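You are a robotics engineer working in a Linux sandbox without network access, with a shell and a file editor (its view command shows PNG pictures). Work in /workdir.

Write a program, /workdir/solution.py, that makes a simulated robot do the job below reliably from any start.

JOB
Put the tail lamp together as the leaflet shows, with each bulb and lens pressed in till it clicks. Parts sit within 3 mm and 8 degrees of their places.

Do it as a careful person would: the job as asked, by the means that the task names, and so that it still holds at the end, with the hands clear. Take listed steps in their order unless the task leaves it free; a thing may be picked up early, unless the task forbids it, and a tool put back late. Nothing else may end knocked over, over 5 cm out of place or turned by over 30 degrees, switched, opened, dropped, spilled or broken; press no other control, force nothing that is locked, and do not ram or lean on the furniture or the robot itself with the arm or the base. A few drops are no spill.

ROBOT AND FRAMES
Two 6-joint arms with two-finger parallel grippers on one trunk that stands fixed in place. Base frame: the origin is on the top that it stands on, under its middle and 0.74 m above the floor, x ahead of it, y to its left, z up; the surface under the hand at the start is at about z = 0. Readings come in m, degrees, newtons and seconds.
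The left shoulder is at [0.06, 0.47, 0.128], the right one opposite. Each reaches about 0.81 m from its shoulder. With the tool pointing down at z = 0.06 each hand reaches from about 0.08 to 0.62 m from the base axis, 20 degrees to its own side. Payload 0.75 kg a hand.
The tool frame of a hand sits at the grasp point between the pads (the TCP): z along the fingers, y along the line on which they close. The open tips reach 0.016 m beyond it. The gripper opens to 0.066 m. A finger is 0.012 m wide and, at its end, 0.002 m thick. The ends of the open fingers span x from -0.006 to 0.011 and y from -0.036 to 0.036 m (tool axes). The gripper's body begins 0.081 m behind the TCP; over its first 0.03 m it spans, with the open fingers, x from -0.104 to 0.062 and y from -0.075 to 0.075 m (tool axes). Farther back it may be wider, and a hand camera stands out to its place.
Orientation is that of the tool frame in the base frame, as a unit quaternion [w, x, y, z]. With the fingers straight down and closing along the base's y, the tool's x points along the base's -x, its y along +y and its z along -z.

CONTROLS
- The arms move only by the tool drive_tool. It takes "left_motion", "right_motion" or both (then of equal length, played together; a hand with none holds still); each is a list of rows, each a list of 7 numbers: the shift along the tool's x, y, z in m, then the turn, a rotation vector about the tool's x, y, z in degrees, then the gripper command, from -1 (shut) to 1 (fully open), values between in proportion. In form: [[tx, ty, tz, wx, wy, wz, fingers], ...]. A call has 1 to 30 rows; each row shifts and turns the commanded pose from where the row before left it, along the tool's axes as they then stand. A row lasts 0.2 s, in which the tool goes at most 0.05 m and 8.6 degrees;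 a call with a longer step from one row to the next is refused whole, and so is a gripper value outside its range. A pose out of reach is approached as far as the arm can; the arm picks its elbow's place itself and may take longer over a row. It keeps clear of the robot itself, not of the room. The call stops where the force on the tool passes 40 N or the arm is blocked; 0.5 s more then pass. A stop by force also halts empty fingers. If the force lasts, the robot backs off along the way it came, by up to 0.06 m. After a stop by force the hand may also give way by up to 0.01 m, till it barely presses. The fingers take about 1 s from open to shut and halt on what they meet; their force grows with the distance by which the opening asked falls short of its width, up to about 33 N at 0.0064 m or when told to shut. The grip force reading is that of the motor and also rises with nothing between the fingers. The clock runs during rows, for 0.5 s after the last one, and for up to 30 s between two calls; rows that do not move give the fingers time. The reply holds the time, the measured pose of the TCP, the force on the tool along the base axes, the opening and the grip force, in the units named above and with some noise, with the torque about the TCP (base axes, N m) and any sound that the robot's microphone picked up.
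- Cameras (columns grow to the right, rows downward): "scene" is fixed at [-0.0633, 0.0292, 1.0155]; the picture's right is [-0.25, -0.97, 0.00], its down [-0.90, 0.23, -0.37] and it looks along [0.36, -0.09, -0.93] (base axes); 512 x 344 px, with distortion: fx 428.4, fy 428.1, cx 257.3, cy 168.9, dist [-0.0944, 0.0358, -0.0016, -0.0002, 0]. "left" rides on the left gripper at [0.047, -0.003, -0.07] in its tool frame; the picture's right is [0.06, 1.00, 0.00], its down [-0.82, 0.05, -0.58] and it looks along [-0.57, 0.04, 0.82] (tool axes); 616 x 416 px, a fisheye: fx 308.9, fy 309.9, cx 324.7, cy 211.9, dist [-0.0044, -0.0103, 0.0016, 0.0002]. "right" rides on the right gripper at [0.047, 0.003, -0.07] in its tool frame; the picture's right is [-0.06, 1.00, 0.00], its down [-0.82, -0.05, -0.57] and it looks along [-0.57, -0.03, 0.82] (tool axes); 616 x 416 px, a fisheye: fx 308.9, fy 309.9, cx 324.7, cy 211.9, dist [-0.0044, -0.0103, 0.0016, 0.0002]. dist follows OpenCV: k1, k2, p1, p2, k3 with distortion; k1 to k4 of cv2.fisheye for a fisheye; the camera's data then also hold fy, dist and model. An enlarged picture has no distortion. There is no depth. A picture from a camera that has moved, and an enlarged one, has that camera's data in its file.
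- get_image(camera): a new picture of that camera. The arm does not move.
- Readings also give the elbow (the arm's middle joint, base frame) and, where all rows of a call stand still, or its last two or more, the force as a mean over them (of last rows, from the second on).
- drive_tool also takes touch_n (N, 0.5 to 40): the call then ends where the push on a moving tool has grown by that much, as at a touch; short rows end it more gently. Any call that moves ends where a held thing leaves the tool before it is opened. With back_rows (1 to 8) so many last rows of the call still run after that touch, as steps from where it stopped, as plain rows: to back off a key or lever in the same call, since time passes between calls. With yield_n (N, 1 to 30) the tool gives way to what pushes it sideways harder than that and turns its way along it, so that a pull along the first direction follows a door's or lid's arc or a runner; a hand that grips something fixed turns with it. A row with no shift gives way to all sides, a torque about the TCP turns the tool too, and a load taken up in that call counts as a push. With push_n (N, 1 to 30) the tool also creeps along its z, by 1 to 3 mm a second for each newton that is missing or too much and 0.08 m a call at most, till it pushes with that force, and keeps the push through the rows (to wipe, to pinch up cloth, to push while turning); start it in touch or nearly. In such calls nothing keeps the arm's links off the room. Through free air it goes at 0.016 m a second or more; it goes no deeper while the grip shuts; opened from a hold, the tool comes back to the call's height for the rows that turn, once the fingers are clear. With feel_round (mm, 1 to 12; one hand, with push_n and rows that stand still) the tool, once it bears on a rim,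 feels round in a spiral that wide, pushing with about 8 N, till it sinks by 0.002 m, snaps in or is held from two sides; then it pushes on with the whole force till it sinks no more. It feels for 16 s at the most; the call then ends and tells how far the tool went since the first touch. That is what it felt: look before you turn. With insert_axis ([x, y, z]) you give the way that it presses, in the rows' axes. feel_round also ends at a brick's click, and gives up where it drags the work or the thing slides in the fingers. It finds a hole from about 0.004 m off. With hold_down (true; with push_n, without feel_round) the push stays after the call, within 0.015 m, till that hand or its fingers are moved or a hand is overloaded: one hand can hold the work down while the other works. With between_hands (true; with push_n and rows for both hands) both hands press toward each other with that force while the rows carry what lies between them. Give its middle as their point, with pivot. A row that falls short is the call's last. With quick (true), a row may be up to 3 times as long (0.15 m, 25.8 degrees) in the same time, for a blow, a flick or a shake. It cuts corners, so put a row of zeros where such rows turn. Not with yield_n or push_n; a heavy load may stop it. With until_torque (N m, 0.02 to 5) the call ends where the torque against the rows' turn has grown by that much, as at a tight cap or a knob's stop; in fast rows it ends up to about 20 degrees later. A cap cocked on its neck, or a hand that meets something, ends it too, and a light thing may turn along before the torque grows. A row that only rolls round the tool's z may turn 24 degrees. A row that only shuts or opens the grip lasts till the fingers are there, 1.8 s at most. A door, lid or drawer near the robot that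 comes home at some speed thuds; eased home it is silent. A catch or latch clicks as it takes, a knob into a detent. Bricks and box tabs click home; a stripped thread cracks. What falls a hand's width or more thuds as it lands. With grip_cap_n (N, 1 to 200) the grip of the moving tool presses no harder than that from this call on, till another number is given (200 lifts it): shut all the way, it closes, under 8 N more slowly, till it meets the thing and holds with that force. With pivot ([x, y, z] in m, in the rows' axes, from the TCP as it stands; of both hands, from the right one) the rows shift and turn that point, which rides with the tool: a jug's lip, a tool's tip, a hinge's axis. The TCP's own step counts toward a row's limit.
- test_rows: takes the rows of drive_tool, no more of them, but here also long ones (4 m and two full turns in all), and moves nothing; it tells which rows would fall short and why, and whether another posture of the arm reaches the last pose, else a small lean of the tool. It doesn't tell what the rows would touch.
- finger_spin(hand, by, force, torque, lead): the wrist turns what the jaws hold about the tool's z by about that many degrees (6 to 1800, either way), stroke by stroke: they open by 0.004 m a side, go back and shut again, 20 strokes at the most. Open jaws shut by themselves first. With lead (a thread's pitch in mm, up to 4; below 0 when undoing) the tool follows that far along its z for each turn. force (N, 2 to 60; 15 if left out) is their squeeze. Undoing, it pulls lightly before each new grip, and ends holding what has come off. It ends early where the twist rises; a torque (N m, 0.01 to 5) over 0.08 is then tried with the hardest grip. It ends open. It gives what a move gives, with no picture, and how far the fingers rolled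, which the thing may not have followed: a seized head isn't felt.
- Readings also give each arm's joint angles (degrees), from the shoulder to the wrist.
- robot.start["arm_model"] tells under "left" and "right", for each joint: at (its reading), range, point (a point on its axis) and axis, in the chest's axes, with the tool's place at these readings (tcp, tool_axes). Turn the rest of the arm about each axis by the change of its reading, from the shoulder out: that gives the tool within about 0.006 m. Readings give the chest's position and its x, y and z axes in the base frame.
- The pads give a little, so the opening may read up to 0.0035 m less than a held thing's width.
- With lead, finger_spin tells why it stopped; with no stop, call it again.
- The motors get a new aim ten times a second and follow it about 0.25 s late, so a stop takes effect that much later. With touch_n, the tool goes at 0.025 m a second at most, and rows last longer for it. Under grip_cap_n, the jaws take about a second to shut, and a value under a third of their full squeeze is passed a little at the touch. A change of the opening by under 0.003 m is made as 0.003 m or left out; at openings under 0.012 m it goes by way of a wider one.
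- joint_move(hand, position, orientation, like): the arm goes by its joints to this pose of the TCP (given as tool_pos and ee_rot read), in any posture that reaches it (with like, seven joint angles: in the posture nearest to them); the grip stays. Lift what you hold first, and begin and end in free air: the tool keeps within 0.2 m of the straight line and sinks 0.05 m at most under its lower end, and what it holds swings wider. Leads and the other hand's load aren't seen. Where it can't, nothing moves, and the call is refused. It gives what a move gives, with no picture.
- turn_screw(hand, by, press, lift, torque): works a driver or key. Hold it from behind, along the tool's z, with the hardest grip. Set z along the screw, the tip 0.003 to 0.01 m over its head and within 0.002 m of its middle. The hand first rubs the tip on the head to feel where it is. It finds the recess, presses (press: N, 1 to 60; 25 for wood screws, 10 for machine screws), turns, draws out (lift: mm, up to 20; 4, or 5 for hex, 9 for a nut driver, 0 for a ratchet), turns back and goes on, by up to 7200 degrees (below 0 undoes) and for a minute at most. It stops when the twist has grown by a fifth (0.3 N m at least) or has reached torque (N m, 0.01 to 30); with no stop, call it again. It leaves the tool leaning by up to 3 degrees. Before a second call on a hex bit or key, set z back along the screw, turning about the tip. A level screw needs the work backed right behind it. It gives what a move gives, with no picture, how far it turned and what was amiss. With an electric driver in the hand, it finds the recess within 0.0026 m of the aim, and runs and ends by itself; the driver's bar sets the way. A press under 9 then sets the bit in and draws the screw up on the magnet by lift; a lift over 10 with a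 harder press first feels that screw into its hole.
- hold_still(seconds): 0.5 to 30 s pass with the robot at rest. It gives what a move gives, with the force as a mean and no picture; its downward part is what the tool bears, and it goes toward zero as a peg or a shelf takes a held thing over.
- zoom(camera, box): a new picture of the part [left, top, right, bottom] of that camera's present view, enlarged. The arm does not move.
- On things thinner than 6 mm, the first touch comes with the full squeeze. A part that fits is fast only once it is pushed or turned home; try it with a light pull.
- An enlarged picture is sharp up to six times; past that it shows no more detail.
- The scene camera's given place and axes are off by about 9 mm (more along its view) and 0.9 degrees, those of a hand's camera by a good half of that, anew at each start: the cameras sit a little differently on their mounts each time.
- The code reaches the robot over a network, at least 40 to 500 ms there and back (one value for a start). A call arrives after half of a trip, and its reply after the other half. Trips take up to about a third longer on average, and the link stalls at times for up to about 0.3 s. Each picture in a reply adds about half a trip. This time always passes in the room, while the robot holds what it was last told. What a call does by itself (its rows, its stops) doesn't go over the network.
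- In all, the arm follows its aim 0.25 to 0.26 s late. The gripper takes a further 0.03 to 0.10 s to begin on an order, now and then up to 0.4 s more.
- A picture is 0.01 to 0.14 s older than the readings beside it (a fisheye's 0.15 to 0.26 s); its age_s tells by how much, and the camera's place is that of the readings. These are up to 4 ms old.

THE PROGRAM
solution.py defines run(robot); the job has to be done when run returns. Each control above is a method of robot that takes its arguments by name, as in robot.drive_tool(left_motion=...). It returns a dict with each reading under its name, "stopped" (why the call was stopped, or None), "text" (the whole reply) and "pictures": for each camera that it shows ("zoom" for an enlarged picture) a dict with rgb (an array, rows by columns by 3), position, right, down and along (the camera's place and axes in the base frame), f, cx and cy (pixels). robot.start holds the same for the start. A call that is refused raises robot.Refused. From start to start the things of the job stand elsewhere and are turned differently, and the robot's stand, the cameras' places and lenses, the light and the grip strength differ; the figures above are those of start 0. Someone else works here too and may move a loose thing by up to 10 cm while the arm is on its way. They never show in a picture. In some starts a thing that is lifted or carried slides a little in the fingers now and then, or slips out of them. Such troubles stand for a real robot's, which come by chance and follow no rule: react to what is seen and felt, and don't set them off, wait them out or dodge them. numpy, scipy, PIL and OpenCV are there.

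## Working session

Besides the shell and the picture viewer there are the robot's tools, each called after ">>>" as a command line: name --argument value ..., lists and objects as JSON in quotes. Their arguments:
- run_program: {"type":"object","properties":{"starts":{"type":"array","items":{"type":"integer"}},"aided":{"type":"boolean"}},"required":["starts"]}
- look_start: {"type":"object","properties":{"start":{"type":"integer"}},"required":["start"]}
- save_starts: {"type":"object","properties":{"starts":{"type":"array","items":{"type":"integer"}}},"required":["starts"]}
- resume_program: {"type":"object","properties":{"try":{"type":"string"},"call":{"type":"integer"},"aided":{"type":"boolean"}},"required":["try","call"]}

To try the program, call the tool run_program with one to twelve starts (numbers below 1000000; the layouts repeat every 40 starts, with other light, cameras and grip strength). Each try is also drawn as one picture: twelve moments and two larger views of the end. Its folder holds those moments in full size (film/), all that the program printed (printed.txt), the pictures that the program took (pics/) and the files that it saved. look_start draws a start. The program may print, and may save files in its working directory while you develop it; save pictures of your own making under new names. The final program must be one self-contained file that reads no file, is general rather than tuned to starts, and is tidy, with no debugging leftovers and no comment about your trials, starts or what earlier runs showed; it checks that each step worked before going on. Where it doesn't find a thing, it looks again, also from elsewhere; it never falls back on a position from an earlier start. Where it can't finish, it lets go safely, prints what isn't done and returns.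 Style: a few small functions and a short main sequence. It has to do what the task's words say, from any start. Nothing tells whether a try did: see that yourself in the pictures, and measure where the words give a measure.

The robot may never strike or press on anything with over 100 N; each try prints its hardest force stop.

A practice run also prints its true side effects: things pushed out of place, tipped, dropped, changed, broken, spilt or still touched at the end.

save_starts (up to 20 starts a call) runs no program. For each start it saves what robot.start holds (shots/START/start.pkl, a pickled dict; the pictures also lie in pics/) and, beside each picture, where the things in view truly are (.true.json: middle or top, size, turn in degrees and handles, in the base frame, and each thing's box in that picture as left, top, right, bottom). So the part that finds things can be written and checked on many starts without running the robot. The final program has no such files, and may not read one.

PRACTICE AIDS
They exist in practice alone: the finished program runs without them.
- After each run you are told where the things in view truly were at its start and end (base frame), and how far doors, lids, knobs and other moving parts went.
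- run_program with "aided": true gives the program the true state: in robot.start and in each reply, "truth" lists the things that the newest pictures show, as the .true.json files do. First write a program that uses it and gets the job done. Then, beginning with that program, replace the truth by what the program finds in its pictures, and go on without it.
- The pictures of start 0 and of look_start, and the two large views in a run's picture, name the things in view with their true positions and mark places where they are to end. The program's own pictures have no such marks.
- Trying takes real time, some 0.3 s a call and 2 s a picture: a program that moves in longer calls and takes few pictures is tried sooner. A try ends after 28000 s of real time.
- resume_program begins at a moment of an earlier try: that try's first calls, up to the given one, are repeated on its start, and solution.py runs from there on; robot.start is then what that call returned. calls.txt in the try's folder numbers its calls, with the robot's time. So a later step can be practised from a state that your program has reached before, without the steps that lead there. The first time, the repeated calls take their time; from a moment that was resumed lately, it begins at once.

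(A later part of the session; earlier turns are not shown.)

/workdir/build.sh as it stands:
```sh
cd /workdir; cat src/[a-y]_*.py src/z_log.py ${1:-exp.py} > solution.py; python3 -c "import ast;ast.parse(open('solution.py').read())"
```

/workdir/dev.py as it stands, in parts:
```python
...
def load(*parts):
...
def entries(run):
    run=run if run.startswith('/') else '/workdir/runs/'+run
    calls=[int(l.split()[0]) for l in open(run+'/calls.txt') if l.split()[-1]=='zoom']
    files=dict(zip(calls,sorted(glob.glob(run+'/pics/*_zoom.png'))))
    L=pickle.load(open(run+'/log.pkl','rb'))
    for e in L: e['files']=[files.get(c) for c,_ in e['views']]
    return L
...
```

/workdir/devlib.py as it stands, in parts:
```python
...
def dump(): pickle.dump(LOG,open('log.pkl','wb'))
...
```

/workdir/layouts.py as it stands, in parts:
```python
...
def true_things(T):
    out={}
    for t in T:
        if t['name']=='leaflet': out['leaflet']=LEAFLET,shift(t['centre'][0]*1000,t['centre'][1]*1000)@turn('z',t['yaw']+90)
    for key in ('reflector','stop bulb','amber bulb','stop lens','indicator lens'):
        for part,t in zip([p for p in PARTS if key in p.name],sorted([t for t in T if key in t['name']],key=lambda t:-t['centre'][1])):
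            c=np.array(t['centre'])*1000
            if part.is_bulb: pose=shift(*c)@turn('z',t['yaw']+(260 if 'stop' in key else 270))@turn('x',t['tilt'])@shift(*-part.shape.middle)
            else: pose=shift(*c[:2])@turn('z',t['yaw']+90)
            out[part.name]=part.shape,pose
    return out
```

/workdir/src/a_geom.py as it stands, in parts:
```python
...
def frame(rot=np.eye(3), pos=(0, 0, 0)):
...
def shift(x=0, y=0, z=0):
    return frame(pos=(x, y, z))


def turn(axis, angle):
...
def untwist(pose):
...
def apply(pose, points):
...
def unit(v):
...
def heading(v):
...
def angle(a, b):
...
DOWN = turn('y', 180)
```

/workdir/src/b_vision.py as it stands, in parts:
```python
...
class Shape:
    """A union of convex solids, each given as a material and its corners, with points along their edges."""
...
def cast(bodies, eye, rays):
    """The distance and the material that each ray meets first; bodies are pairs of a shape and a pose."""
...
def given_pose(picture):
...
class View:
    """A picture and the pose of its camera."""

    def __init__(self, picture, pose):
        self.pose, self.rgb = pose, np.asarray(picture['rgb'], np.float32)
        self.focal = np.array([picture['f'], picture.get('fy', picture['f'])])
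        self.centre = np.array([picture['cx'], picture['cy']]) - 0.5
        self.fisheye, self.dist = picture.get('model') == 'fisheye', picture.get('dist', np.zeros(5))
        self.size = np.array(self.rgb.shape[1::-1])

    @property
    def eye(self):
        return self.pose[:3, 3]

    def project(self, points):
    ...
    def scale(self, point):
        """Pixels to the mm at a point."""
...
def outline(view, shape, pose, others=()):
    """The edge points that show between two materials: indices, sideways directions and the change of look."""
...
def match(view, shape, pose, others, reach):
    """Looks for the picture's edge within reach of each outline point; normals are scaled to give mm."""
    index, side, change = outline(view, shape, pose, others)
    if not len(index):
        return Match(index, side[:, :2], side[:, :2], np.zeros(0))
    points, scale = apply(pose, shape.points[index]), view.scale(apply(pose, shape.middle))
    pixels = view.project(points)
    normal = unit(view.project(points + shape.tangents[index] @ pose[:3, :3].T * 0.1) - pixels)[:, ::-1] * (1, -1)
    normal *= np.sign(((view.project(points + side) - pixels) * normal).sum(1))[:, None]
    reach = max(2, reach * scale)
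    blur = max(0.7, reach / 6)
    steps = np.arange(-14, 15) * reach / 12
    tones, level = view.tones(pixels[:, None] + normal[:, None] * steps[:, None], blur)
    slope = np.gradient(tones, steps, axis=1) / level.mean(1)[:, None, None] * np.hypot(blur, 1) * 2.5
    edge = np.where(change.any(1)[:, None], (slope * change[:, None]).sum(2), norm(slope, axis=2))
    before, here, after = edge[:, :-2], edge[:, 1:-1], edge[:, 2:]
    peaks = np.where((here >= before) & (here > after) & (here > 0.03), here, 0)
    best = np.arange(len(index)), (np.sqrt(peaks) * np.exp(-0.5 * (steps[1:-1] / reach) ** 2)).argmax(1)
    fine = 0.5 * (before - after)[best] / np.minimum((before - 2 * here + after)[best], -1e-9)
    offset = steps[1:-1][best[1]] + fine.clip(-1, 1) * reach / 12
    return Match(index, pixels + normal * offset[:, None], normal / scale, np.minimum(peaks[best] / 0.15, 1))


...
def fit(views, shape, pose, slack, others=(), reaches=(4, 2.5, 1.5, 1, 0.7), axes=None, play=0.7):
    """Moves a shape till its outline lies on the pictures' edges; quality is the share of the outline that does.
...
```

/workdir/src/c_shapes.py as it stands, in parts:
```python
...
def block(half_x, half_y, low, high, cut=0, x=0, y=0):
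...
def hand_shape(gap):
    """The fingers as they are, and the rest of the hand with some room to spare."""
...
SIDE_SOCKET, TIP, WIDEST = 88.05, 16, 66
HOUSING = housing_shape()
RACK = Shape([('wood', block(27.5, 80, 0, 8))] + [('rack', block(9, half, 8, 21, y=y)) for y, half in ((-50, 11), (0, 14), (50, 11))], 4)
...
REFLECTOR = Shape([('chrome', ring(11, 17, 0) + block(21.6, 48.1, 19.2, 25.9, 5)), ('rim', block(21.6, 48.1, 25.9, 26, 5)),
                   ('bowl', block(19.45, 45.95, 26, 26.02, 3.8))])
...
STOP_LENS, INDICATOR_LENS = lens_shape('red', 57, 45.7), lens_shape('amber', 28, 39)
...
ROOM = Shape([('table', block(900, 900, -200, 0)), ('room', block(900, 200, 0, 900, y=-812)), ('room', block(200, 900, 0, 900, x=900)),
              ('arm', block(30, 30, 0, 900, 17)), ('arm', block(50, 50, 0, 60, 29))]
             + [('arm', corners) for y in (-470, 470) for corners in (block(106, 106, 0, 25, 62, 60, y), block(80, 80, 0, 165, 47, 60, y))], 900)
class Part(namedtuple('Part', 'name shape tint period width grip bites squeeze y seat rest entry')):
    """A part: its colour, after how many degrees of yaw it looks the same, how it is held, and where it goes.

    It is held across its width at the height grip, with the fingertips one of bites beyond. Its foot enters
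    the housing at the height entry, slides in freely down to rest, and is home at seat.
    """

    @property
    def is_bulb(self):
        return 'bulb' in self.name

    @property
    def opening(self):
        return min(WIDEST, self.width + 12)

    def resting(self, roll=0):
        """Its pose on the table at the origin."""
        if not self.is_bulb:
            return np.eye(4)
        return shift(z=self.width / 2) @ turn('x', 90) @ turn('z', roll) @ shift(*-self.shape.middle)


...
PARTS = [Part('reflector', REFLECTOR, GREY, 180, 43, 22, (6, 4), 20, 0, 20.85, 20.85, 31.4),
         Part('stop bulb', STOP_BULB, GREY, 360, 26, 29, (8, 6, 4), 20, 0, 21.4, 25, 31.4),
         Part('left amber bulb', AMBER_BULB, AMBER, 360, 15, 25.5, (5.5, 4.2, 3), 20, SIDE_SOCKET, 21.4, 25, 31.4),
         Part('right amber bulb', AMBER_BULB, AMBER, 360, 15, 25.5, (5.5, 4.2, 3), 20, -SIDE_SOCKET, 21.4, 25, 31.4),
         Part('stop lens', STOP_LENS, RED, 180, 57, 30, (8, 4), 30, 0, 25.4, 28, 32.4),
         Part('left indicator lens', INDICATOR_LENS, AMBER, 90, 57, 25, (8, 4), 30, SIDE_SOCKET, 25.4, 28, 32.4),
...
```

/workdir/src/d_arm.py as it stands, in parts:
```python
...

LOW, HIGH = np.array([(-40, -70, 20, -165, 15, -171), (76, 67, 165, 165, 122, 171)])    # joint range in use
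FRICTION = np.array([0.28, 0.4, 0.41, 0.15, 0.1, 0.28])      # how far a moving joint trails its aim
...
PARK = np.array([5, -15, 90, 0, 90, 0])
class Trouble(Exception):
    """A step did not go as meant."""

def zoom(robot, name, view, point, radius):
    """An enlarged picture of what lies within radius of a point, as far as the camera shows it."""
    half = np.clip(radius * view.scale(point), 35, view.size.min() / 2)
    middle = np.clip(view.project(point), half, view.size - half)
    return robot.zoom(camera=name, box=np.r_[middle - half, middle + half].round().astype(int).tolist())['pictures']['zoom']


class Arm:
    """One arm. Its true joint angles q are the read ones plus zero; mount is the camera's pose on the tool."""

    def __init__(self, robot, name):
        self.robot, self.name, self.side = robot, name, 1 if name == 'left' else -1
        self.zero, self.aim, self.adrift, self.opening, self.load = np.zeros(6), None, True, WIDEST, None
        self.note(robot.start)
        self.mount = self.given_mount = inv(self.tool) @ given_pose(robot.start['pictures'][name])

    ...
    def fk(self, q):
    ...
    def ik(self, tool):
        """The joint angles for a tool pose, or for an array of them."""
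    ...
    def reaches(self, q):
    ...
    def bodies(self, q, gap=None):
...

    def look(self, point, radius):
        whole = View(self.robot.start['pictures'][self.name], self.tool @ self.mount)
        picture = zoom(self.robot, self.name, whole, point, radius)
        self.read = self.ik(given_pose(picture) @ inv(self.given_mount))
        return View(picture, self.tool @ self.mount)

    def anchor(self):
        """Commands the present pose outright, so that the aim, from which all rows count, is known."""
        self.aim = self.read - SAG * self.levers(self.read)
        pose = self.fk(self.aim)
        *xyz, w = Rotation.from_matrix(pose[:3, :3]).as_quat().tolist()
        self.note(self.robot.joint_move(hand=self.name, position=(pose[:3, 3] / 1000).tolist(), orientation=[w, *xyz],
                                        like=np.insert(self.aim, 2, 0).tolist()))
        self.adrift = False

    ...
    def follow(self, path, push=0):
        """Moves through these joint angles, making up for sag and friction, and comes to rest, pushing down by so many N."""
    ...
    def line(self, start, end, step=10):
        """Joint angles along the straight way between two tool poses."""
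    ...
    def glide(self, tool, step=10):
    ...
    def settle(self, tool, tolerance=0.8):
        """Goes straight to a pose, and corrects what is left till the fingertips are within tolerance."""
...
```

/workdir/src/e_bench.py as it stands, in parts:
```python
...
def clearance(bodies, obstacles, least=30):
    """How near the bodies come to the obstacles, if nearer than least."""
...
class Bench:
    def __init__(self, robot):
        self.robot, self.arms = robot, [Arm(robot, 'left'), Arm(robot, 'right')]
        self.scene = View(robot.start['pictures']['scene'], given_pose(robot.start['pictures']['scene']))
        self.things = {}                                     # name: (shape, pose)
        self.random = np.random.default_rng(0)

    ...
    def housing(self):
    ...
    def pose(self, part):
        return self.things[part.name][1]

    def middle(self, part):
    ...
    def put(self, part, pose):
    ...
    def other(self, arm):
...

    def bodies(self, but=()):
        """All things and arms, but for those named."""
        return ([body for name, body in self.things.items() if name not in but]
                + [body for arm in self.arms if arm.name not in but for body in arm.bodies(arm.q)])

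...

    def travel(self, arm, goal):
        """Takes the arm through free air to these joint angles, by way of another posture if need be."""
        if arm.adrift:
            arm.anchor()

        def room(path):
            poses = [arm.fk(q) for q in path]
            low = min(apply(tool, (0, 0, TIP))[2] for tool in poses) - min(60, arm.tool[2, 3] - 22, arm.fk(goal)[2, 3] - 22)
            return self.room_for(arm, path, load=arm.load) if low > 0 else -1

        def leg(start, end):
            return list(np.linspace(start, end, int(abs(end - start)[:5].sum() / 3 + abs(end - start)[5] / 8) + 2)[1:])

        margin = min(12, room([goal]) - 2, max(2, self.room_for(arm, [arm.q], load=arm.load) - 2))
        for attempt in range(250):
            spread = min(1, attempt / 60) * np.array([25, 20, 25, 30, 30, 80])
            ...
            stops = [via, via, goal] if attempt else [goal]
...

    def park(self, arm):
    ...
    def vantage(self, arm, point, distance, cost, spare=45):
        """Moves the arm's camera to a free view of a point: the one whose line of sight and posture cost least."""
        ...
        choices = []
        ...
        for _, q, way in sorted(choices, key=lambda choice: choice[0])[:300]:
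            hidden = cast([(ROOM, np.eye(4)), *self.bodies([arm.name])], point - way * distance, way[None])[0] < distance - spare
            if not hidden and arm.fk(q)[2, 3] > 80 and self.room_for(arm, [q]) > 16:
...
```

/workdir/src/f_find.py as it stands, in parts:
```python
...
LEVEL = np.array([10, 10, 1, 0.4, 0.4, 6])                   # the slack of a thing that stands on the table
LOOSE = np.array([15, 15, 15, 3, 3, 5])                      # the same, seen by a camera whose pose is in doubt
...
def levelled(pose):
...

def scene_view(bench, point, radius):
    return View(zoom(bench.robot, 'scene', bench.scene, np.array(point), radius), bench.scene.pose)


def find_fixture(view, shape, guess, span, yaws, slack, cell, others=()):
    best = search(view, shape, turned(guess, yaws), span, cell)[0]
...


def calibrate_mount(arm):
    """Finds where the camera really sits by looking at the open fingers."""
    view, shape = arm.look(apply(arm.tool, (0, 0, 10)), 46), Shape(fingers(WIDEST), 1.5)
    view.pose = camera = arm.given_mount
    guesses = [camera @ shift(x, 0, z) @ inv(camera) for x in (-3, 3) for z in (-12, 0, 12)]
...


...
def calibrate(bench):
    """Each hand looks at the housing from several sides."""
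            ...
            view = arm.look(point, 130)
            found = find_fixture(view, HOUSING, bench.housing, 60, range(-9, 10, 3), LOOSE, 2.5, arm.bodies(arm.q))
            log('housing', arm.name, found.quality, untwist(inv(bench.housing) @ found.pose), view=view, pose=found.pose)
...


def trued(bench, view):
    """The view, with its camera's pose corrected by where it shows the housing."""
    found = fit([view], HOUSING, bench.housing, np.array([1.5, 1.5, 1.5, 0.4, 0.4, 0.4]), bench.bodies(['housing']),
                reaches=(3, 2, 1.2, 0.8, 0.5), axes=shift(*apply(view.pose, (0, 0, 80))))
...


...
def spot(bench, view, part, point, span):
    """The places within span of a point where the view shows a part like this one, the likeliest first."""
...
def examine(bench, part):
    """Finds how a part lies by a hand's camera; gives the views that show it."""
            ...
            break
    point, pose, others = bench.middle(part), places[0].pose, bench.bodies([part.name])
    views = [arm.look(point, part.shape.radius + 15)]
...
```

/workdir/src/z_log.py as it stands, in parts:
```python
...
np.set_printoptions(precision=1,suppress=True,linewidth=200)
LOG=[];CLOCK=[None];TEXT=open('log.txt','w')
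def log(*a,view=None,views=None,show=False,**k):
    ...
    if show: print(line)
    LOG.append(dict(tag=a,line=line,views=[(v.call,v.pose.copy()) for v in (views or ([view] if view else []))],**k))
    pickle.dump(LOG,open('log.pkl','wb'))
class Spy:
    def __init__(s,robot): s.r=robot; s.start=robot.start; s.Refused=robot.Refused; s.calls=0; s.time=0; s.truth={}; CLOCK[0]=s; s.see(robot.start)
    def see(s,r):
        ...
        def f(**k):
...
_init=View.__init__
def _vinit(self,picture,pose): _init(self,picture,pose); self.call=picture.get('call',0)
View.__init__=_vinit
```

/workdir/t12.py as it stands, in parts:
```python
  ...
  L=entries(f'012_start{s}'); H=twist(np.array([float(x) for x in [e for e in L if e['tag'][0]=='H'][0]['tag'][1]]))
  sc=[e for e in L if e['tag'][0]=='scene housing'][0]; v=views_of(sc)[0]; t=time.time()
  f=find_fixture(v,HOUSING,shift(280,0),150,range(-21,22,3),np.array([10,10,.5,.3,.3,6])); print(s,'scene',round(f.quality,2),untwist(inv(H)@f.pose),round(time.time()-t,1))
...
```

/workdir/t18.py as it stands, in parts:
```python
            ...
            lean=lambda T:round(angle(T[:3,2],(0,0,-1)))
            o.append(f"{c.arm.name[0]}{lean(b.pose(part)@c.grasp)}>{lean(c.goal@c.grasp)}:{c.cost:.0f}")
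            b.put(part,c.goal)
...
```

```bash
cd /workdir; python3 - <<'EOF'
s=open('src/a_geom.py').read()
s=s.replace('''    return frame(pos=(x, y, z))
''','''    pose = np.zeros((*np.broadcast(x, y, z).shape, 4, 4)) + np.eye(4)
    pose[..., 0, 3], pose[..., 1, 3], pose[..., 2, 3] = x, y, z
    return pose
''')
open('src/a_geom.py','w').write(s)
s=open('src/d_arm.py').read()
s=s.replace("(76, 67, 165","(76.2, 67, 165")
open('src/d_arm.py','w').write(s)
s=open('src/c_shapes.py').read()
s=s.replace('''    @property
    def opening(self):
        return min(WIDEST, self.width + 12)

''','')
open('src/c_shapes.py','w').write(s)
EOF
cat > src/g_plan.py <<'EOF'


# ---------------------------------------------------------------- choosing grasps

PAD, BACK = 2.1, 50                                          # the fingertips' middle along the tool's x; the run-up to a grasp
Grip = namedtuple('Grip', 'holds costs width gap')           # tool poses on a part, the width they pinch, the opening before
Carry = namedtuple('Carry', 'cost arm hold grip goal is_seat')


def clears_table(tools, gap):
    return (tools[..., 2, :3] @ hand_shape(gap).corners.T).min(-1) + tools[..., 2, 3] > 1


def pinches(pose, across, width, gap, bites, cost=0, side=0, yaw=0, slide=0):
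    """Holds that close along the y of across, at any lean, and that tilt, turn and slide off it by up to so much."""
    steps = np.linspace(-1, 1, 7)
    askew = np.unique([(side * u, yaw * v, slide * w) for u in steps for v in steps for w in steps[::3] if u * u + v * v <= 1], axis=0)
    side, yaw, slide, lean, flip, bite = np.array([(*a, *b) for a in askew for b in product(range(-65, 66, 5), (0, 180), bites)]).T
    holds = (across @ shift(slide) @ turn('x', side) @ turn('z', yaw) @ turn('y', lean) @ turn('z', flip)
             @ DOWN @ shift(-PAD, 0, bite - TIP))
    usable = clears_table(pose @ holds, gap)
    return Grip(holds[usable], (cost + np.hypot(side, yaw) / 2 + abs(slide) / 8 + 8 * (1 - bite / bites[0]))[usable], width, gap)


def grips(part, pose):
    """The ways to hold a part that lies so: first the plain one, then makeshifts that only serve to shift it."""
    width, bites = part.width, part.bites
    if part.is_bulb:
        up, length = turn('z', heading(pose[2])) @ turn('y', 90), round(2 * part.shape.middle[2])
        yield pinches(pose, shift(z=part.grip) @ up, width, width + 12, bites, side=21)
        yield pinches(pose, shift(z=part.grip) @ up, width, width + 6, bites, 6, side=33, yaw=18)
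        yield pinches(pose, shift(z=length / 2) @ up @ turn('z', 90), length, length + 10, bites, 10, side=9, yaw=12)
        return
    across = shift(z=part.grip) @ turn('z', 90)
    yield pinches(pose, across, width, min(WIDEST, width + 14), bites)
    if part.shape is INDICATOR_LENS:
        yield pinches(pose, shift(z=part.grip), width - 2, WIDEST, bites, 2, side=18, yaw=18)
    yield pinches(pose, across, width, WIDEST, bites, 2, side=15, yaw=18, slide=part.shape.corners[:, 1].max() - 18)
    if part.shape is REFLECTOR:
        yield from (pinches(pose, shift(0, y, 24.5), 2, 14, (2,), 10, yaw=9, slide=8) for y in (-47, 47))


def strain(arm, tools, gap):
    """How awkward it is to come to, and to lift from, each of these tool poses; infinite where that cannot be done."""
    q = arm.ik(np.stack([tools @ shift(z=-BACK), tools, shift(z=BACK) @ tools])) - arm.zero
    spare = np.minimum(q - LOW, HIGH - q).min(0)
    cost = 10 * (np.maximum(0, 1 - spare / (4, 10, 15, 20, 25, 25)) ** 2).sum(-1) + 20 * (1 + tools[..., 2, 2])
    return np.where((spare > 0.6).all(-1) & (np.ptp(q, axis=0) < 60).all(-1) & clears_table(tools, gap), cost, np.inf)


def crowding(bench, arm, part, tool, gap):
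    """What it costs that other things lie near the hand on its way to and from a tool pose."""
    path = arm.ik(np.array([tool @ shift(z=-BACK), tool @ shift(z=-BACK / 3), tool, shift(z=BACK / 2) @ tool]))
    obstacles = [(ROOM, np.eye(4))] + [body for name, body in bench.things.items() if name != part.name]
    room = clearance([body for q in path for body in arm.bodies(q, gap)], obstacles, 6)
    return 6 - room if room > 0.9 else np.inf


def effort(bench, part, poses, grip):
    """The cost, for each arm, of each hold on the part in these poses; only the 300 likeliest are tried."""
    tools = poses[..., None, :, :] @ grip.holds
    rough = np.array([strain(arm, tools, grip.gap) for arm in bench.arms])
    costs = np.full(rough.shape, np.inf)
    for index in zip(*np.unravel_index(np.argsort(rough + grip.costs, None)[:min(300, np.isfinite(rough).sum())], rough.shape)):
        costs[index] = rough[index] + crowding(bench, bench.arms[index[0]], part, tools[index[1:]], grip.gap)
    return costs


def least(costs):
    return np.unravel_index(costs.argmin(), costs.shape)


def best_holds(grip, costs, count):
    best = np.argsort(costs.min(0))[:min(count, max(1, np.isfinite(costs).any(0).sum()))]
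    return grip._replace(holds=grip.holds[best], costs=grip.costs[best]), costs[:, best]


def free_spots(bench, part):
    """Places on the table with room for a part, the nearest to the housing first."""
    obstacles = [body for name, body in bench.things.items() if name != part.name]
    disc = Shape([('free', block(part.shape.radius, part.shape.radius, 0, 20, 0.6 * part.shape.radius))], 8)
    spots = [shift(x, y) for x in range(110, 480, 35) for y in range(-385, 386, 35)]
    spots = [spot for spot in spots if clearance([(disc, spot)], obstacles) > 22]
    return np.array(sorted(spots, key=lambda spot: norm((spot - bench.housing)[:2, 3] * (1, 0.5)))[:50])


def relays(bench, part, grip, costs):
    """Carries to a free spot, each with the cost of getting the part from there to its seat added."""
    spots, seats = free_spots(bench, part), bench.seats(part, part.rest)
    for change in (0, -20, 20, -40, 40) if part.is_bulb else (0,):
        resting = part.resting(90 - heading(bench.pose(part)[2]) + change)
        poses = (spots[:, None] @ turn('z', range(0, 360, 24)) @ resting).reshape(-1, 4, 4)
        goals = shift(z=0.5 + abs(change) / 10) @ poses
        onward = next(grips(part, resting))
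        onward, onward_costs = best_holds(onward, onward.costs + effort(bench, part, seats, onward).min(1), 30)
        there = costs[:, None] + np.array([strain(arm, goals[:, None] @ grip.holds, grip.gap) for arm in bench.arms])
        away = onward_costs[:, None] + np.array([strain(arm, poses[:, None] @ onward.holds, onward.gap) for arm in bench.arms])
        hopeless = 200 + norm((poses - seats[0])[:, :2, 3], axis=1)
        for n in np.argsort(there.min((0, 2)) + np.minimum(away.min((0, 2)), hopeless))[:25]:
            (a, g), (b, h) = least(there[:, n]), least(away[:, n])
            rest = min(hopeless[n], away[b, n, h] + crowding(bench, bench.arms[b], part, poses[n] @ onward.holds[h], onward.gap))
            cost = there[a, n, g] + crowding(bench, bench.arms[a], part, goals[n] @ grip.holds[g], grip.gap) + rest
            yield Carry(cost + abs(change) / 5, bench.arms[a], grip.holds[g], grip, goals[n], False)


def plan(bench, part, patience):
    """The best carry for a part: straight to its seat if that costs less than patience, else maybe to a free spot."""
    pose, seats, ways = bench.pose(part), bench.seats(part, part.rest), grips(part, bench.pose(part))
    grip = next(ways)
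    costs = grip.costs + effort(bench, part, pose, grip)
    direct = costs[:, None] + effort(bench, part, seats, grip._replace(costs=costs.min(0)))
    hand, way, hold = least(direct)
    carries = [Carry(direct.min(), bench.arms[hand], grip.holds[hold], grip, seats[way], True)]
    if direct.min() > patience:
        makeshifts = [(other, other.costs + effort(bench, part, pose, other)) for other in (ways if costs.min() > 20 else ())]
        carries += relays(bench, part, *best_holds(*min([(grip, costs), *makeshifts], key=lambda pair: pair[1].min()), 60))
    carry = min(carries, key=lambda c: c.cost)
    if np.isinf(carry.cost):
        raise Trouble('found no way to take hold of the ' + part.name)
    return carry
EOF
sed -i 's/c\.grasp/c.hold/g; s/{c.arm.name\[0\]}{lean/{c.arm.name[0]}{"" if c.grip.gap in (27,38,57) or c.is_seat else "["+str(c.grip.gap)+"]"}{lean/' t18.py
sed -i 's/o.append(f"{c.arm/o.append(f"""{c.arm/; s/{c.cost:.0f}")/{c.cost:.0f}""")/' t18.py
export OMP_NUM_THREADS=1; python3 t18.py 0 3 7 8 10 12 13 17 21 > v/o1.txt 2>&1 & python3 t18.py 22 25 26 27 31 34 35 38 > v/o2.txt 2>&1; wait; cat v/o1.txt v/o2.txt | cut -c1-250 | tail -30
```

```text
0 l0>0:2 | l25>65:24 | l[21]0>0:35 l40>50:19 | l[48]0>0:36 r35>55:19 | r0>0:0 | r20>20:3 | r0>0:0 11
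3 l0>0:2 | l26>65:38 | l30>60:19 | r10>10:28 r35>55:19 | r[66]11>11:8 r0>0:0 | r5>5:0 | r10>10:1 11
7 l0>0:2 | r25>65:23 | l5>5:27 l30>60:19 | l40>40:42 l55>35:20 | r0>0:0 | r[66]47>47:22 r5>5:0 | r0>0:0 8
8 l0>0:2 | l25>65:23 | l30>60:28 | l[48]0>0:36 r35>55:19 | r25>25:4 | r[66]15>15:4 l5>5:0 | r0>0:0 9
10 l0>0:2 | l28>65:34 | way to take | r40>50:21 | r5>5:0 | r[66]55>55:29 r25>25:4 | r20>20:2 10
12 l[14]30>30:17 l0>0:2 | l0>0:23 l25>65:23 | r0>0:26 l40>50:19 | r5>5:0 | r25>25:4 | r0>0:0 11
13 l0>0:2 | l5>5:28 l25>65:23 | l45>45:22 | way to take | l25>25:5 | l0>0:0 | r5>5:0 10
17 l55>55:29 | l[56]12>10:43 l26>65:27 | l30>60:19 | way to take | r0>0:0 | r15>15:2 | r10>10:1 10
21 l[14]35>35:20 l0>0:2 | l25>65:23 | l25>65:20 | way to take | r5>5:0 | r25>25:5 | r0>0:0 8
22 l10>10:4 | l25>65:27 | l25>65:21 | l0>0:26 r40>50:19 | r55>55:20 | r5>5:0 | r0>0:0 6
25 l0>0:2 | l0>0:27 l25>65:23 | l35>55:18 | l55>35:20 | r[66]16>16:16 r0>0:0 | r20>20:2 | r0>0:0 10
26 l0>0:2 | l[56]35>35:46 l25>65:24 | l35>55:21 | l0>0:28 r35>55:21 | r0>0:0 | r30>30:6 | r0>0:0 11
27 l15>15:5 | way to take | l0>0:29 l35>55:22 | r30>30:46 r30>60:23 | r25>25:5 | l0>0:0 | r10>10:1 8
31 l10>10:5 | l5>5:29 l25>65:26 | l[48]20>0:41 l40>50:19 | r0>0:27 r40>50:20 | r0>0:0 | r40>40:18 | r0>0:0 14
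Traceback (most recent call last):
  File "/workdir/t18.py", line 22, in <module>
    try: c=plan(b,part,30+25*k)
           ~~~~^^^^^^^^^^^^^^^^
  File "/workdir/src/g_plan.py", line 116, in plan
    carries += relays(bench, part, *best_holds(*min([(grip, costs), *makeshifts], key=lambda pair: pair[1].min()), 60))
                                                ~~~^^^^^^^^^^^^^^^^^^^^^^^^^^^^^^^^^^^^^^^^^^^^^^^^^^^^^^^^^^^^^^
  File "/workdir/src/g_plan.py", line 116, in <lambda>
    carries += relays(bench, part, *best_holds(*min([(grip, costs), *makeshifts], key=lambda pair: pair[1].min()), 60))
                                                                                                   ~~~~~~~~~~~^^
ValueError: zero-size array to reduction operation minimum which has no identity
```

```bash
cd /workdir; python3 - <<'EOF'
s=open('src/b_vision.py').read()
s=s.replace('''    """A picture and the pose of its camera."""

    def __init__(self, picture, pose):
        self.pose, self.rgb = pose, np.asarray(picture['rgb'], np.float32)
''','''    """A picture, the pose of its camera, and the bodies of the arms as they stood."""

    def __init__(self, picture, pose, arms=()):
        self.pose, self.arms, self.rgb = pose, arms, np.asarray(picture['rgb'], np.float32)
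''')
s=s.replace("index, side, change = outline(view, shape, pose, others)\n    if not len","index, side, change = outline(view, shape, pose, [*view.arms, *others])\n    if not len")
open('src/b_vision.py','w').write(s)

s=open('src/z_log.py').read()
s=s.replace("def _vinit(self,picture,pose): _init(self,picture,pose)","def _vinit(self,picture,pose,arms=()): _init(self,picture,pose,arms)")
s=s.replace("views=[(v.call,v.pose.copy()) for v in (views or ([view] if view else []))],**k))","views=[(v.call,v.pose.copy()) for v in (views or ([view] if view else []))],arms=[(a.q,a.gap) for a in BENCH[0].arms] if BENCH else None,things={n:b[1] for n,b in BENCH[0].bodies_by_name().items()} if BENCH else None,true=CLOCK[0].truth if CLOCK[0] else None,**k))")
s=s.replace("LOG=[];","LOG=[];BENCH=[];").replace("    pickle.dump(LOG,open('log.pkl','wb'))\n","    pickle.dump(LOG[-1],PK); PK.flush()\n").replace("TEXT=open('log.txt','w')","TEXT=open('log.txt','w');PK=open('log.pkl','wb')")
s+='''_binit=Bench.__init__
def _bi(self,robot): _binit(self,robot); BENCH[:]=[self]
Bench.__init__=_bi
'''
open('src/z_log.py','w').write(s)
s=open('dev.py').read()
s=s.replace("    L=pickle.load(open(run+'/log.pkl','rb'))\n","""    f=open(run+'/log.pkl','rb'); L=[]
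    try:
        while 1: L.append(pickle.load(f))
    except EOFError: pass
    if isinstance(L[0],list): L=L[0]
""")
open('dev.py','w').write(s)

s=open('src/d_arm.py').read()
a=s.index('    def look(self'); b=s.index('    def anchor')
s=s[:a]+s[b:]
a=s.index('def zoom('); b=s.index('class Arm')
s=s[:a]+s[b:]
open('src/d_arm.py','w').write(s)

s=open('src/e_bench.py').read()
a=s.index('    def bodies(self'); b=s.index('    def travel')
s=s[:a]+'''    def bodies_by_name(self):
        return self.things | {arm.load.part.name: (arm.load.part.shape, arm.tool @ arm.load.pose) for arm in self.arms if arm.load}

    def bodies(self, *but):
        """All things, held or not, but for those named."""
        return [body for name, body in self.bodies_by_name().items() if name not in but]

    def look(self, arm, point, radius):
        """An enlarged view of what lies within radius of a point, by an arm's camera or, with no arm, the scene's."""
        name = arm.name if arm else 'scene'
        whole = View(self.robot.start['pictures'][name], arm.tool @ arm.mount) if arm else self.scene
        half = np.clip(radius * whole.scale(point), 35, whole.size.min() / 2)
        middle = np.clip(whole.project(point), half, whole.size - half)
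        picture = self.robot.zoom(camera=name, box=np.r_[middle - half, middle + half].round().astype(int).tolist())['pictures']['zoom']
        if arm:
            arm.read = arm.ik(given_pose(picture) @ inv(arm.given_mount))
        return View(picture, arm.tool @ arm.mount if arm else whole.pose, [body for a in self.arms for body in a.bodies(a.q)])

    def obstacles(self, arm):
        other = self.other(arm)
        return [(ROOM, np.eye(4)), *other.bodies(other.q), *self.bodies(arm.load and arm.load.part.name)]

    def room_for(self, arm, path):
        """The least clearance of an arm and its load along a path; -1 if that is out of reach."""
        if not all(arm.reaches(q) for q in path):
            return -1
        bodies = [body for q in path for body in arm.bodies(q)]
        bodies += [(arm.load.part.shape, arm.fk(q) @ arm.load.pose) for q in path if arm.load]
        return clearance(bodies, self.obstacles(arm))

'''+s[b:]
s=s.replace("self.room_for(arm, path, load=arm.load)","self.room_for(arm, path)").replace("self.room_for(arm, [arm.q], load=arm.load)","self.room_for(arm, [arm.q])")
s=s.replace("cast([(ROOM, np.eye(4)), *self.bodies([arm.name])], point","cast(self.obstacles(arm), point")
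s=s.replace("        return self.things[part.name][1]","        return self.bodies_by_name()[part.name][1]")
open('src/e_bench.py','w').write(s)

s=open('src/f_find.py').read()
a=s.index('def scene_view'); b=s.index('def find_fixture')
s=s[:a]+s[b:]
s=s.replace("def calibrate_mount(arm):","def calibrate_mount(bench, arm):").replace("arm.look(","bench.look(arm, ")
s=s.replace("view.pose = camera = arm.given_mount","view.pose, view.arms, camera = arm.given_mount, (), arm.given_mount")
s=s.replace(", LOOSE, 2.5, arm.bodies(arm.q))",", LOOSE, 2.5)").replace("bench.bodies(['housing'])","bench.bodies('housing')").replace("bench.bodies([part.name])","bench.bodies(part.name)")
open('src/f_find.py','w').write(s)
s=open('src/g_plan.py').read()
s=s.replace("obstacles = [(ROOM, np.eye(4))] + [body for name, body in bench.things.items() if name != part.name]","obstacles = [(ROOM, np.eye(4)), *bench.bodies(part.name)]")
s=s.replace("    obstacles = [body for name, body in bench.things.items() if name != part.name]\n","").replace("clearance([(disc, spot)], obstacles)","clearance([(disc, spot)], bench.bodies(part.name))")
s=s.replace("key=lambda pair: pair[1].min()), 60))","key=lambda pair: pair[1].min(initial=np.inf)), 60))")
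open('src/g_plan.py','w').write(s)
EOF
cat > src/h_work.py <<'EOF'


# ---------------------------------------------------------------- handling the parts

Load = namedtuple('Load', 'part pose width')                 # what a hand holds, its pose on the tool, and the width pinched


def check_hold(arm):
    if not -5 < arm.gap - arm.load.width < 6:
        raise Trouble('the fingers do not hold the ' + arm.load.part.name)


def take(bench, part, carry, views):
    """Looks at the part once more from close by, grasps it and lifts it."""
    arm, before = carry.arm, bench.pose(part)
    bench.park(bench.other(arm))
    arm.grip(carry.grip.gap)
    bench.travel(arm, arm.ik(before @ carry.hold @ shift(z=-BACK)))
    view = bench.look(arm, bench.middle(part), part.shape.radius + 20)
    slack = np.array([3, 3, 1.5, 4, 4, 3] if part.is_bulb else [3, 3, 1, 0.5, 0.5, 2])
    alone = fit([view], part.shape, before, slack, bench.bodies(part.name))
    found = fit([view, *views], part.shape, alone.pose, slack, bench.bodies(part.name), play=1)
    log('pregrasp', part.name, alone.quality, found.quality, untwist(inv(before) @ found.pose), views=[view], pose=found.pose)
    if alone.quality < 0.35:
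        raise Trouble(f'the {part.name} is not where it was')
    bench.put(part, found.pose)
    tool = shift(*apply(found.pose, (0, 0, part.grip)) - apply(before, (0, 0, part.grip))) @ before @ carry.hold
    arm.settle(tool @ shift(z=-carry.grip.width / 4 - 14), 1.5)
    arm.settle(tool)
    arm.grip(0, grip_cap_n=part.squeeze)
    pose = inv(arm.tool) @ found.pose
    off_centre = (inv(found.pose) @ arm.tool)[:3, 1] @ (inv(found.pose) @ arm.tool - carry.hold)[:3, 3]
    arm.load = Load(part, shift(y=off_centre) @ pose, carry.grip.width)
    log('gripped', part.name, arm.gap, arm.reply[arm.name + '_finger_force'], untwist(inv(tool) @ arm.tool))
    check_hold(arm)
    arm.glide(shift(z=BACK) @ arm.tool)
    check_hold(arm)


def measure(bench, arm, lookers):
    """Finds anew how the part sits in the hand, as the cameras of these arms see it."""
    part, pose = arm.load.part, bench.pose(arm.load.part)
    views = [trued(bench, bench.look(looker, apply(pose, (0, 0, 5)), part.shape.radius + 50)) for looker in lookers]
    slack = np.array([3, 3, 3, 6, 6, 8] if part.is_bulb else [3, 3, 3, 3, 3, 3])
    found = fit(views, part.shape, bench.pose(part), slack, bench.bodies(part.name), (5, 3, 2, 1.2, 0.8, 0.5), play=0.3)
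    log('measured', part.name, found.quality, untwist(inv(pose) @ found.pose), untwist(inv(bench.housing) @ found.pose), views=views, pose=found.pose)
    arm.load = arm.load._replace(pose=inv(arm.tool) @ found.pose)
    return found


def watch(bench, arm):
    """Brings the other hand's camera to see the held part's foot from the side."""
    part, watcher = arm.load.part, bench.other(arm)
    foot = apply(bench.pose(part), (0, 0, 2))
    own = unit(foot - (arm.tool @ arm.mount)[:3, 3])
    try:
        bench.vantage(watcher, foot, 140 if part.is_bulb else 180,
                      lambda way, q: abs(angle(way, (0, 0, -1)) - 55) + abs(angle(way, own) - 90) / 2, 8 if part.is_bulb else 60)
    except Trouble:
        return [arm]
    return [arm, watcher]


def let_go(bench, arm, gap):
    part = arm.load.part
    bench.put(part, bench.pose(part))
    arm.grip(gap)
    arm.load = None
    arm.glide(arm.tool @ shift(z=-BACK))


def set_down(bench, carry):
    arm = carry.arm
    tool = carry.goal @ carry.hold
    bench.travel(arm, arm.ik(shift(z=BACK) @ tool))
    check_hold(arm)
    arm.settle(shift(z=6) @ tool, 2)
    arm.settle(tool)
    let_go(bench, arm, carry.grip.gap)


def line_up(bench, part, carry):
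    """Brings the held part just over its place, and corrects its pose by what the cameras see."""
    arm = carry.arm
    over = shift(z=part.entry - part.rest + 4) @ carry.goal
    bench.travel(arm, arm.ik(shift(z=30) @ over @ carry.hold))
    check_hold(arm)
    arm.glide(shift(z=10) @ over @ carry.hold)
    lookers = watch(bench, arm)
    for attempt in range(4):
        miss = untwist(inv(over) @ measure(bench, arm, lookers).pose)
        if attempt and norm(miss[:2]) < 0.8 and norm(miss[3:]) < (5 if part.is_bulb else 1.5):
            return lookers
        arm.settle(over @ inv(arm.load.pose), 0.5)
    return lookers
EOF
cat > exp.py <<'EOF'

exec(open('/workdir/layouts.py').read())
def force(arm): return np.array(arm.reply[arm.name+'_force'])
def tr(robot,part,bench):
    T=robot.truth; T=T if isinstance(T,list) else T['things']; key=part.name.replace('left ','').replace('right ','')
    c=[t for t in T if key in t['name']]
    if not c: return None
    t=min(c,key=lambda t:norm(np.array(t['centre'])*1000-bench.middle(part))); return [round(x*1000,1) for x in t['centre']],t['yaw'],t['tilt'],t['foot_top_z']
def prepare(robot):
    bench=Bench(robot); truth=robot.start.get('truth'); log('truth',data=truth)
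    for arm in bench.arms:
        arm.anchor(); arm.follow([np.r_[arm.q[0],PARK[1:5],arm.q[5]],PARK]); calibrate_mount(bench,arm)
    for x,y in product((100,400),(-340,0,340)): log('tile',x,y,view=bench.look(None,np.array((x,y,0)),230))
    v=bench.look(None,np.array((280,0,0)),300); f=find_fixture(v,HOUSING,shift(280,0),150,range(-21,22,3),LEVEL,2); log('scene housing',f.quality,untwist(f.pose),view=v,pose=f.pose)
    bench.things=true_things(truth if isinstance(truth,list) else truth['things']); bench.things['housing']=HOUSING,levelled(f.pose)
    calibrate(bench); bench.things['rack']=RACK,bench.housing@shift(-91,246)
    return bench
def press_test(robot,bench,part):
    top=shift(z=part.shape.corners[:,2].max()); seat=bench.seats(part,part.rest)[0]
    tools=seat@top@turn('z',range(0,360,15))@DOWN@shift(-PAD,0,-TIP)
    c=np.array([strain(a,tools,10) for a in bench.arms]); a,k=least(c); arm=bench.arms[a]; tool=tools[k]
    bench.park(bench.other(arm)); arm.grip(7 if part.is_bulb else 30,grip_cap_n=200); bench.travel(arm,arm.ik(shift(z=30)@tool))
    v=trued(bench,bench.look(arm,bench.middle(part),part.shape.radius+50)); tool=arm.tool@arm.mount@inv(v.pose)@tool
    log('before press',tr(robot,part,bench),view=v)
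    arm.settle(shift(z=8)@tool,.5); arm.settle(shift(z=1)@tool,.5)
    for F in (0,4,8,12,16,20,24,28,32):
        try: told=arm.follow([arm.ik(shift(z=-3)@tool)],F)
        except Trouble as e: log('stop',e); break
        log('press',F,force(arm),untwist(inv(tool)@arm.tool)[:3],aim=arm.aim,read=arm.read,reply={k:v for k,v in arm.reply.items() if k!='pictures'})
        if 'click' in told: break
    if arm.adrift: arm.anchor()
    arm.glide(shift(z=50)@arm.tool); bench.put(part,bench.seats(part,part.seat)[0]); v=bench.look(arm,bench.middle(part),part.shape.radius+50); log('after press',tr(robot,part,bench),view=v); arm.grip(WIDEST)
def run(robot):
    robot=Spy(robot); bench=prepare(robot)
    for part in PARTS:
      try:
        for k in range(3):
            bench.arms[0].grip(66); bench.arms[1].grip(66)
            views=examine(bench,part); log('true',tr(robot,part,bench)); carry=plan(bench,part,30+30*k)
            log('plan',part.name,carry.arm.name,carry.is_seat,carry.cost,round(angle((bench.pose(part)@carry.hold)[:3,2],(0,0,-1))),round(angle((carry.goal@carry.hold)[:3,2],(0,0,-1))),carry.goal[:3,3])
            take(bench,part,carry,views)
            if carry.is_seat: break
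            set_down(bench,carry)
        arm=carry.arm; lookers=line_up(bench,part,carry); log('true',tr(robot,part,bench))
        tool=carry.goal@inv(arm.load.pose)
        for dz,F in ((3,0),(0,0),(-2,0),(-2,3)):
            arm.follow(arm.line(arm.tool,shift(z=dz)@tool,3),F); log('lower',dz,F,force(arm),(arm.tool-tool)[:3,3])
        measure(bench,arm,lookers); log('true',tr(robot,part,bench))
        let_go(bench,arm,carry.grip.gap)
        v=bench.look(lookers[-1],bench.middle(part),part.shape.radius+30); log('released',tr(robot,part,bench),view=v)
        if part.name!='reflector': press_test(robot,bench,part)
      except Trouble as e:
        log('TROUBLE',part.name,e,show=True); return
    for arm in bench.arms: bench.park(arm)
EOF
sed -i '1i import glob,json' layouts.py; sh build.sh exp.py
```

```text
(no output)
```

>>> run_program --starts '[6,29]' --aided true

```text
start 6: the program crashed; ended at 327 s after 165 calls; force stops 0; side effects: none; picture: runs/014_start6/film.png
truly, at the start (base frame, m): lamp reflector middle [0.404, -0.013, 0.013], turned 151.0 degrees; stop bulb middle [0.15, 0.165, 0.013], turned 176.0 degrees; amber bulb middle [0.336, 0.317, 0.008], turned 126.0 degrees; amber bulb middle [0.364, 0.212, 0.008], turned 16.0 degrees; stop lens middle [0.12, -0.066, 0.023], turned -114.0 degrees; indicator lens middle [0.273, -0.278, 0.02], turned 162.0 degrees; indicator lens middle [0.403, -0.243, 0.02], turned 160.0 degrees; leaflet middle [0.576, 0.036, 0.133], turned -89.0 degrees
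truly, at the end (base frame, m): lamp reflector middle [0.315, 0.036, 0.039], turned 90.0 degrees; stop bulb middle [0.218, 0.035, 0.013], turned -96.0 degrees; amber bulb middle [0.336, 0.317, 0.008], turned 126.0 degrees; amber bulb middle [0.364, 0.212, 0.008], turned 16.0 degrees; stop lens middle [0.12, -0.066, 0.023], turned -114.0 degrees; indicator lens middle [0.273, -0.278, 0.02], turned 162.0 degrees; indicator lens middle [0.403, -0.243, 0.02], turned 160.0 degrees; leaflet middle [0.576, 0.036, 0.133], turned -89.0 degrees
Traceback (most recent call last):
  File "solution.py", line 1026, in run
    arm=carry.arm; lookers=line_up(bench,part,carry); log('true',tr(robot,part,bench))
                           ~~~~~~~^^^^^^^^^^^^^^^^^^
  File "solution.py", line 943, in line_up
    check_hold(arm)
    ~~~~~~~~~~^^^^^
  File "solution.py", line 865, in check_hold
    if not -5 < arm.gap - arm.load.width < 6:
                          ^^^^^^^^^^^^^^
AttributeError: 'NoneType' object has no attribute 'width'

start 29: the program crashed; ended at 354 s after 227 calls; force stops 0; side effects: none; picture: runs/014_start29/film.png
truly, at the start (base frame, m): lamp reflector middle [0.301, 0.288, 0.013], turned -161.0 degrees; stop bulb middle [0.098, 0.292, 0.013], turned -162.0 degrees; amber bulb middle [0.057, 0.222, 0.008], turned 168.0 degrees; amber bulb middle [0.388, -0.068, 0.008], turned -90.0 degrees; stop lens middle [0.319, -0.234, 0.023], turned 172.0 degrees; indicator lens middle [0.162, -0.34, 0.02], turned -84.0 degrees; indicator lens middle [0.196, -0.26, 0.02], turned 91.0 degrees; leaflet middle [0.527, -0.031, 0.133], turned -90.0 degrees
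truly, at the end (base frame, m): lamp reflector middle [0.265, -0.02, 0.033], turned 88.0 degrees; stop bulb middle [0.265, -0.02, 0.043], turned 90.0 degrees; amber bulb middle [0.265, 0.068, 0.039], turned 89.0 degrees; amber bulb middle [0.388, -0.068, 0.008], turned -90.0 degrees; stop lens middle [0.319, -0.234, 0.023], turned 172.0 degrees; indicator lens middle [0.162, -0.34, 0.02], turned -84.0 degrees; indicator lens middle [0.196, -0.26, 0.02], turned 91.0 degrees; leaflet middle [0.527, -0.031, 0.133], turned -90.0 degrees
227 354s TROUBLE left amber bulb stopped in row 4 (left hand): the held thing left the tool; the commanded pose is now the measured one
Traceback (most recent call last):
  File "solution.py", line 1033, in run
    if part.name!='reflector': press_test(robot,bench,part)
                               ~~~~~~~~~~^^^^^^^^^^^^^^^^^^
  File "solution.py", line 1014, in press_test
    arm.glide(shift(z=50)@arm.tool); bench.put(part,bench.seats(part,part.seat)[0]); v=bench.look(arm,bench.middle(part),part.shape.radius+50); log('after press',tr(robot,part,bench),view=v); arm.grip(WIDEST)
    ~~~~~~~~~^^^^^^^^^^^^^^^^^^^^^^
  File "solution.py", line 486, in glide
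    return self.follow(self.line(self.tool, tool, step))
           ~~~~~~~~~~~^^^^^^^^^^^^^^^^^^^^^^^^^^^^^^^^^^
  File "solution.py", line 477, in follow
    return self.send(aims + [aims[-1], aims[-1] - FRICTION * drag])
           ~~~~~~~~~^^^^^^^^^^^^^^^^^^^^^^^^^^^^^^^^^^^^^^^^^^^^^^^
  File "solution.py", line 468, in send
    raise Trouble(self.reply['stopped'] or 'a pose was out of reach')
<run_path>.Trouble: stopped in row 4 (left hand): the held thing left the tool; the commanded pose is now the measured one

During handling of the above exception, another exception occurred:

Traceback (most recent call last):
  File "solution.py", line 1035, in run
    log('TROUBLE',part.name,e,show=True); return
    ~~~^^^^^^^^^^^^^^^^^^^^^^^^^^^^^^^^^
  File "solution.py", line 963, in log
    pickle.dump(LOG[-1],PK); PK.flush()
    ~~~~~~~~~~~^^^^^^^^^^^^
_pickle.PicklingError: Can't pickle <class '<run_path>.Trouble'>: import of module '<run_path>' failed
```

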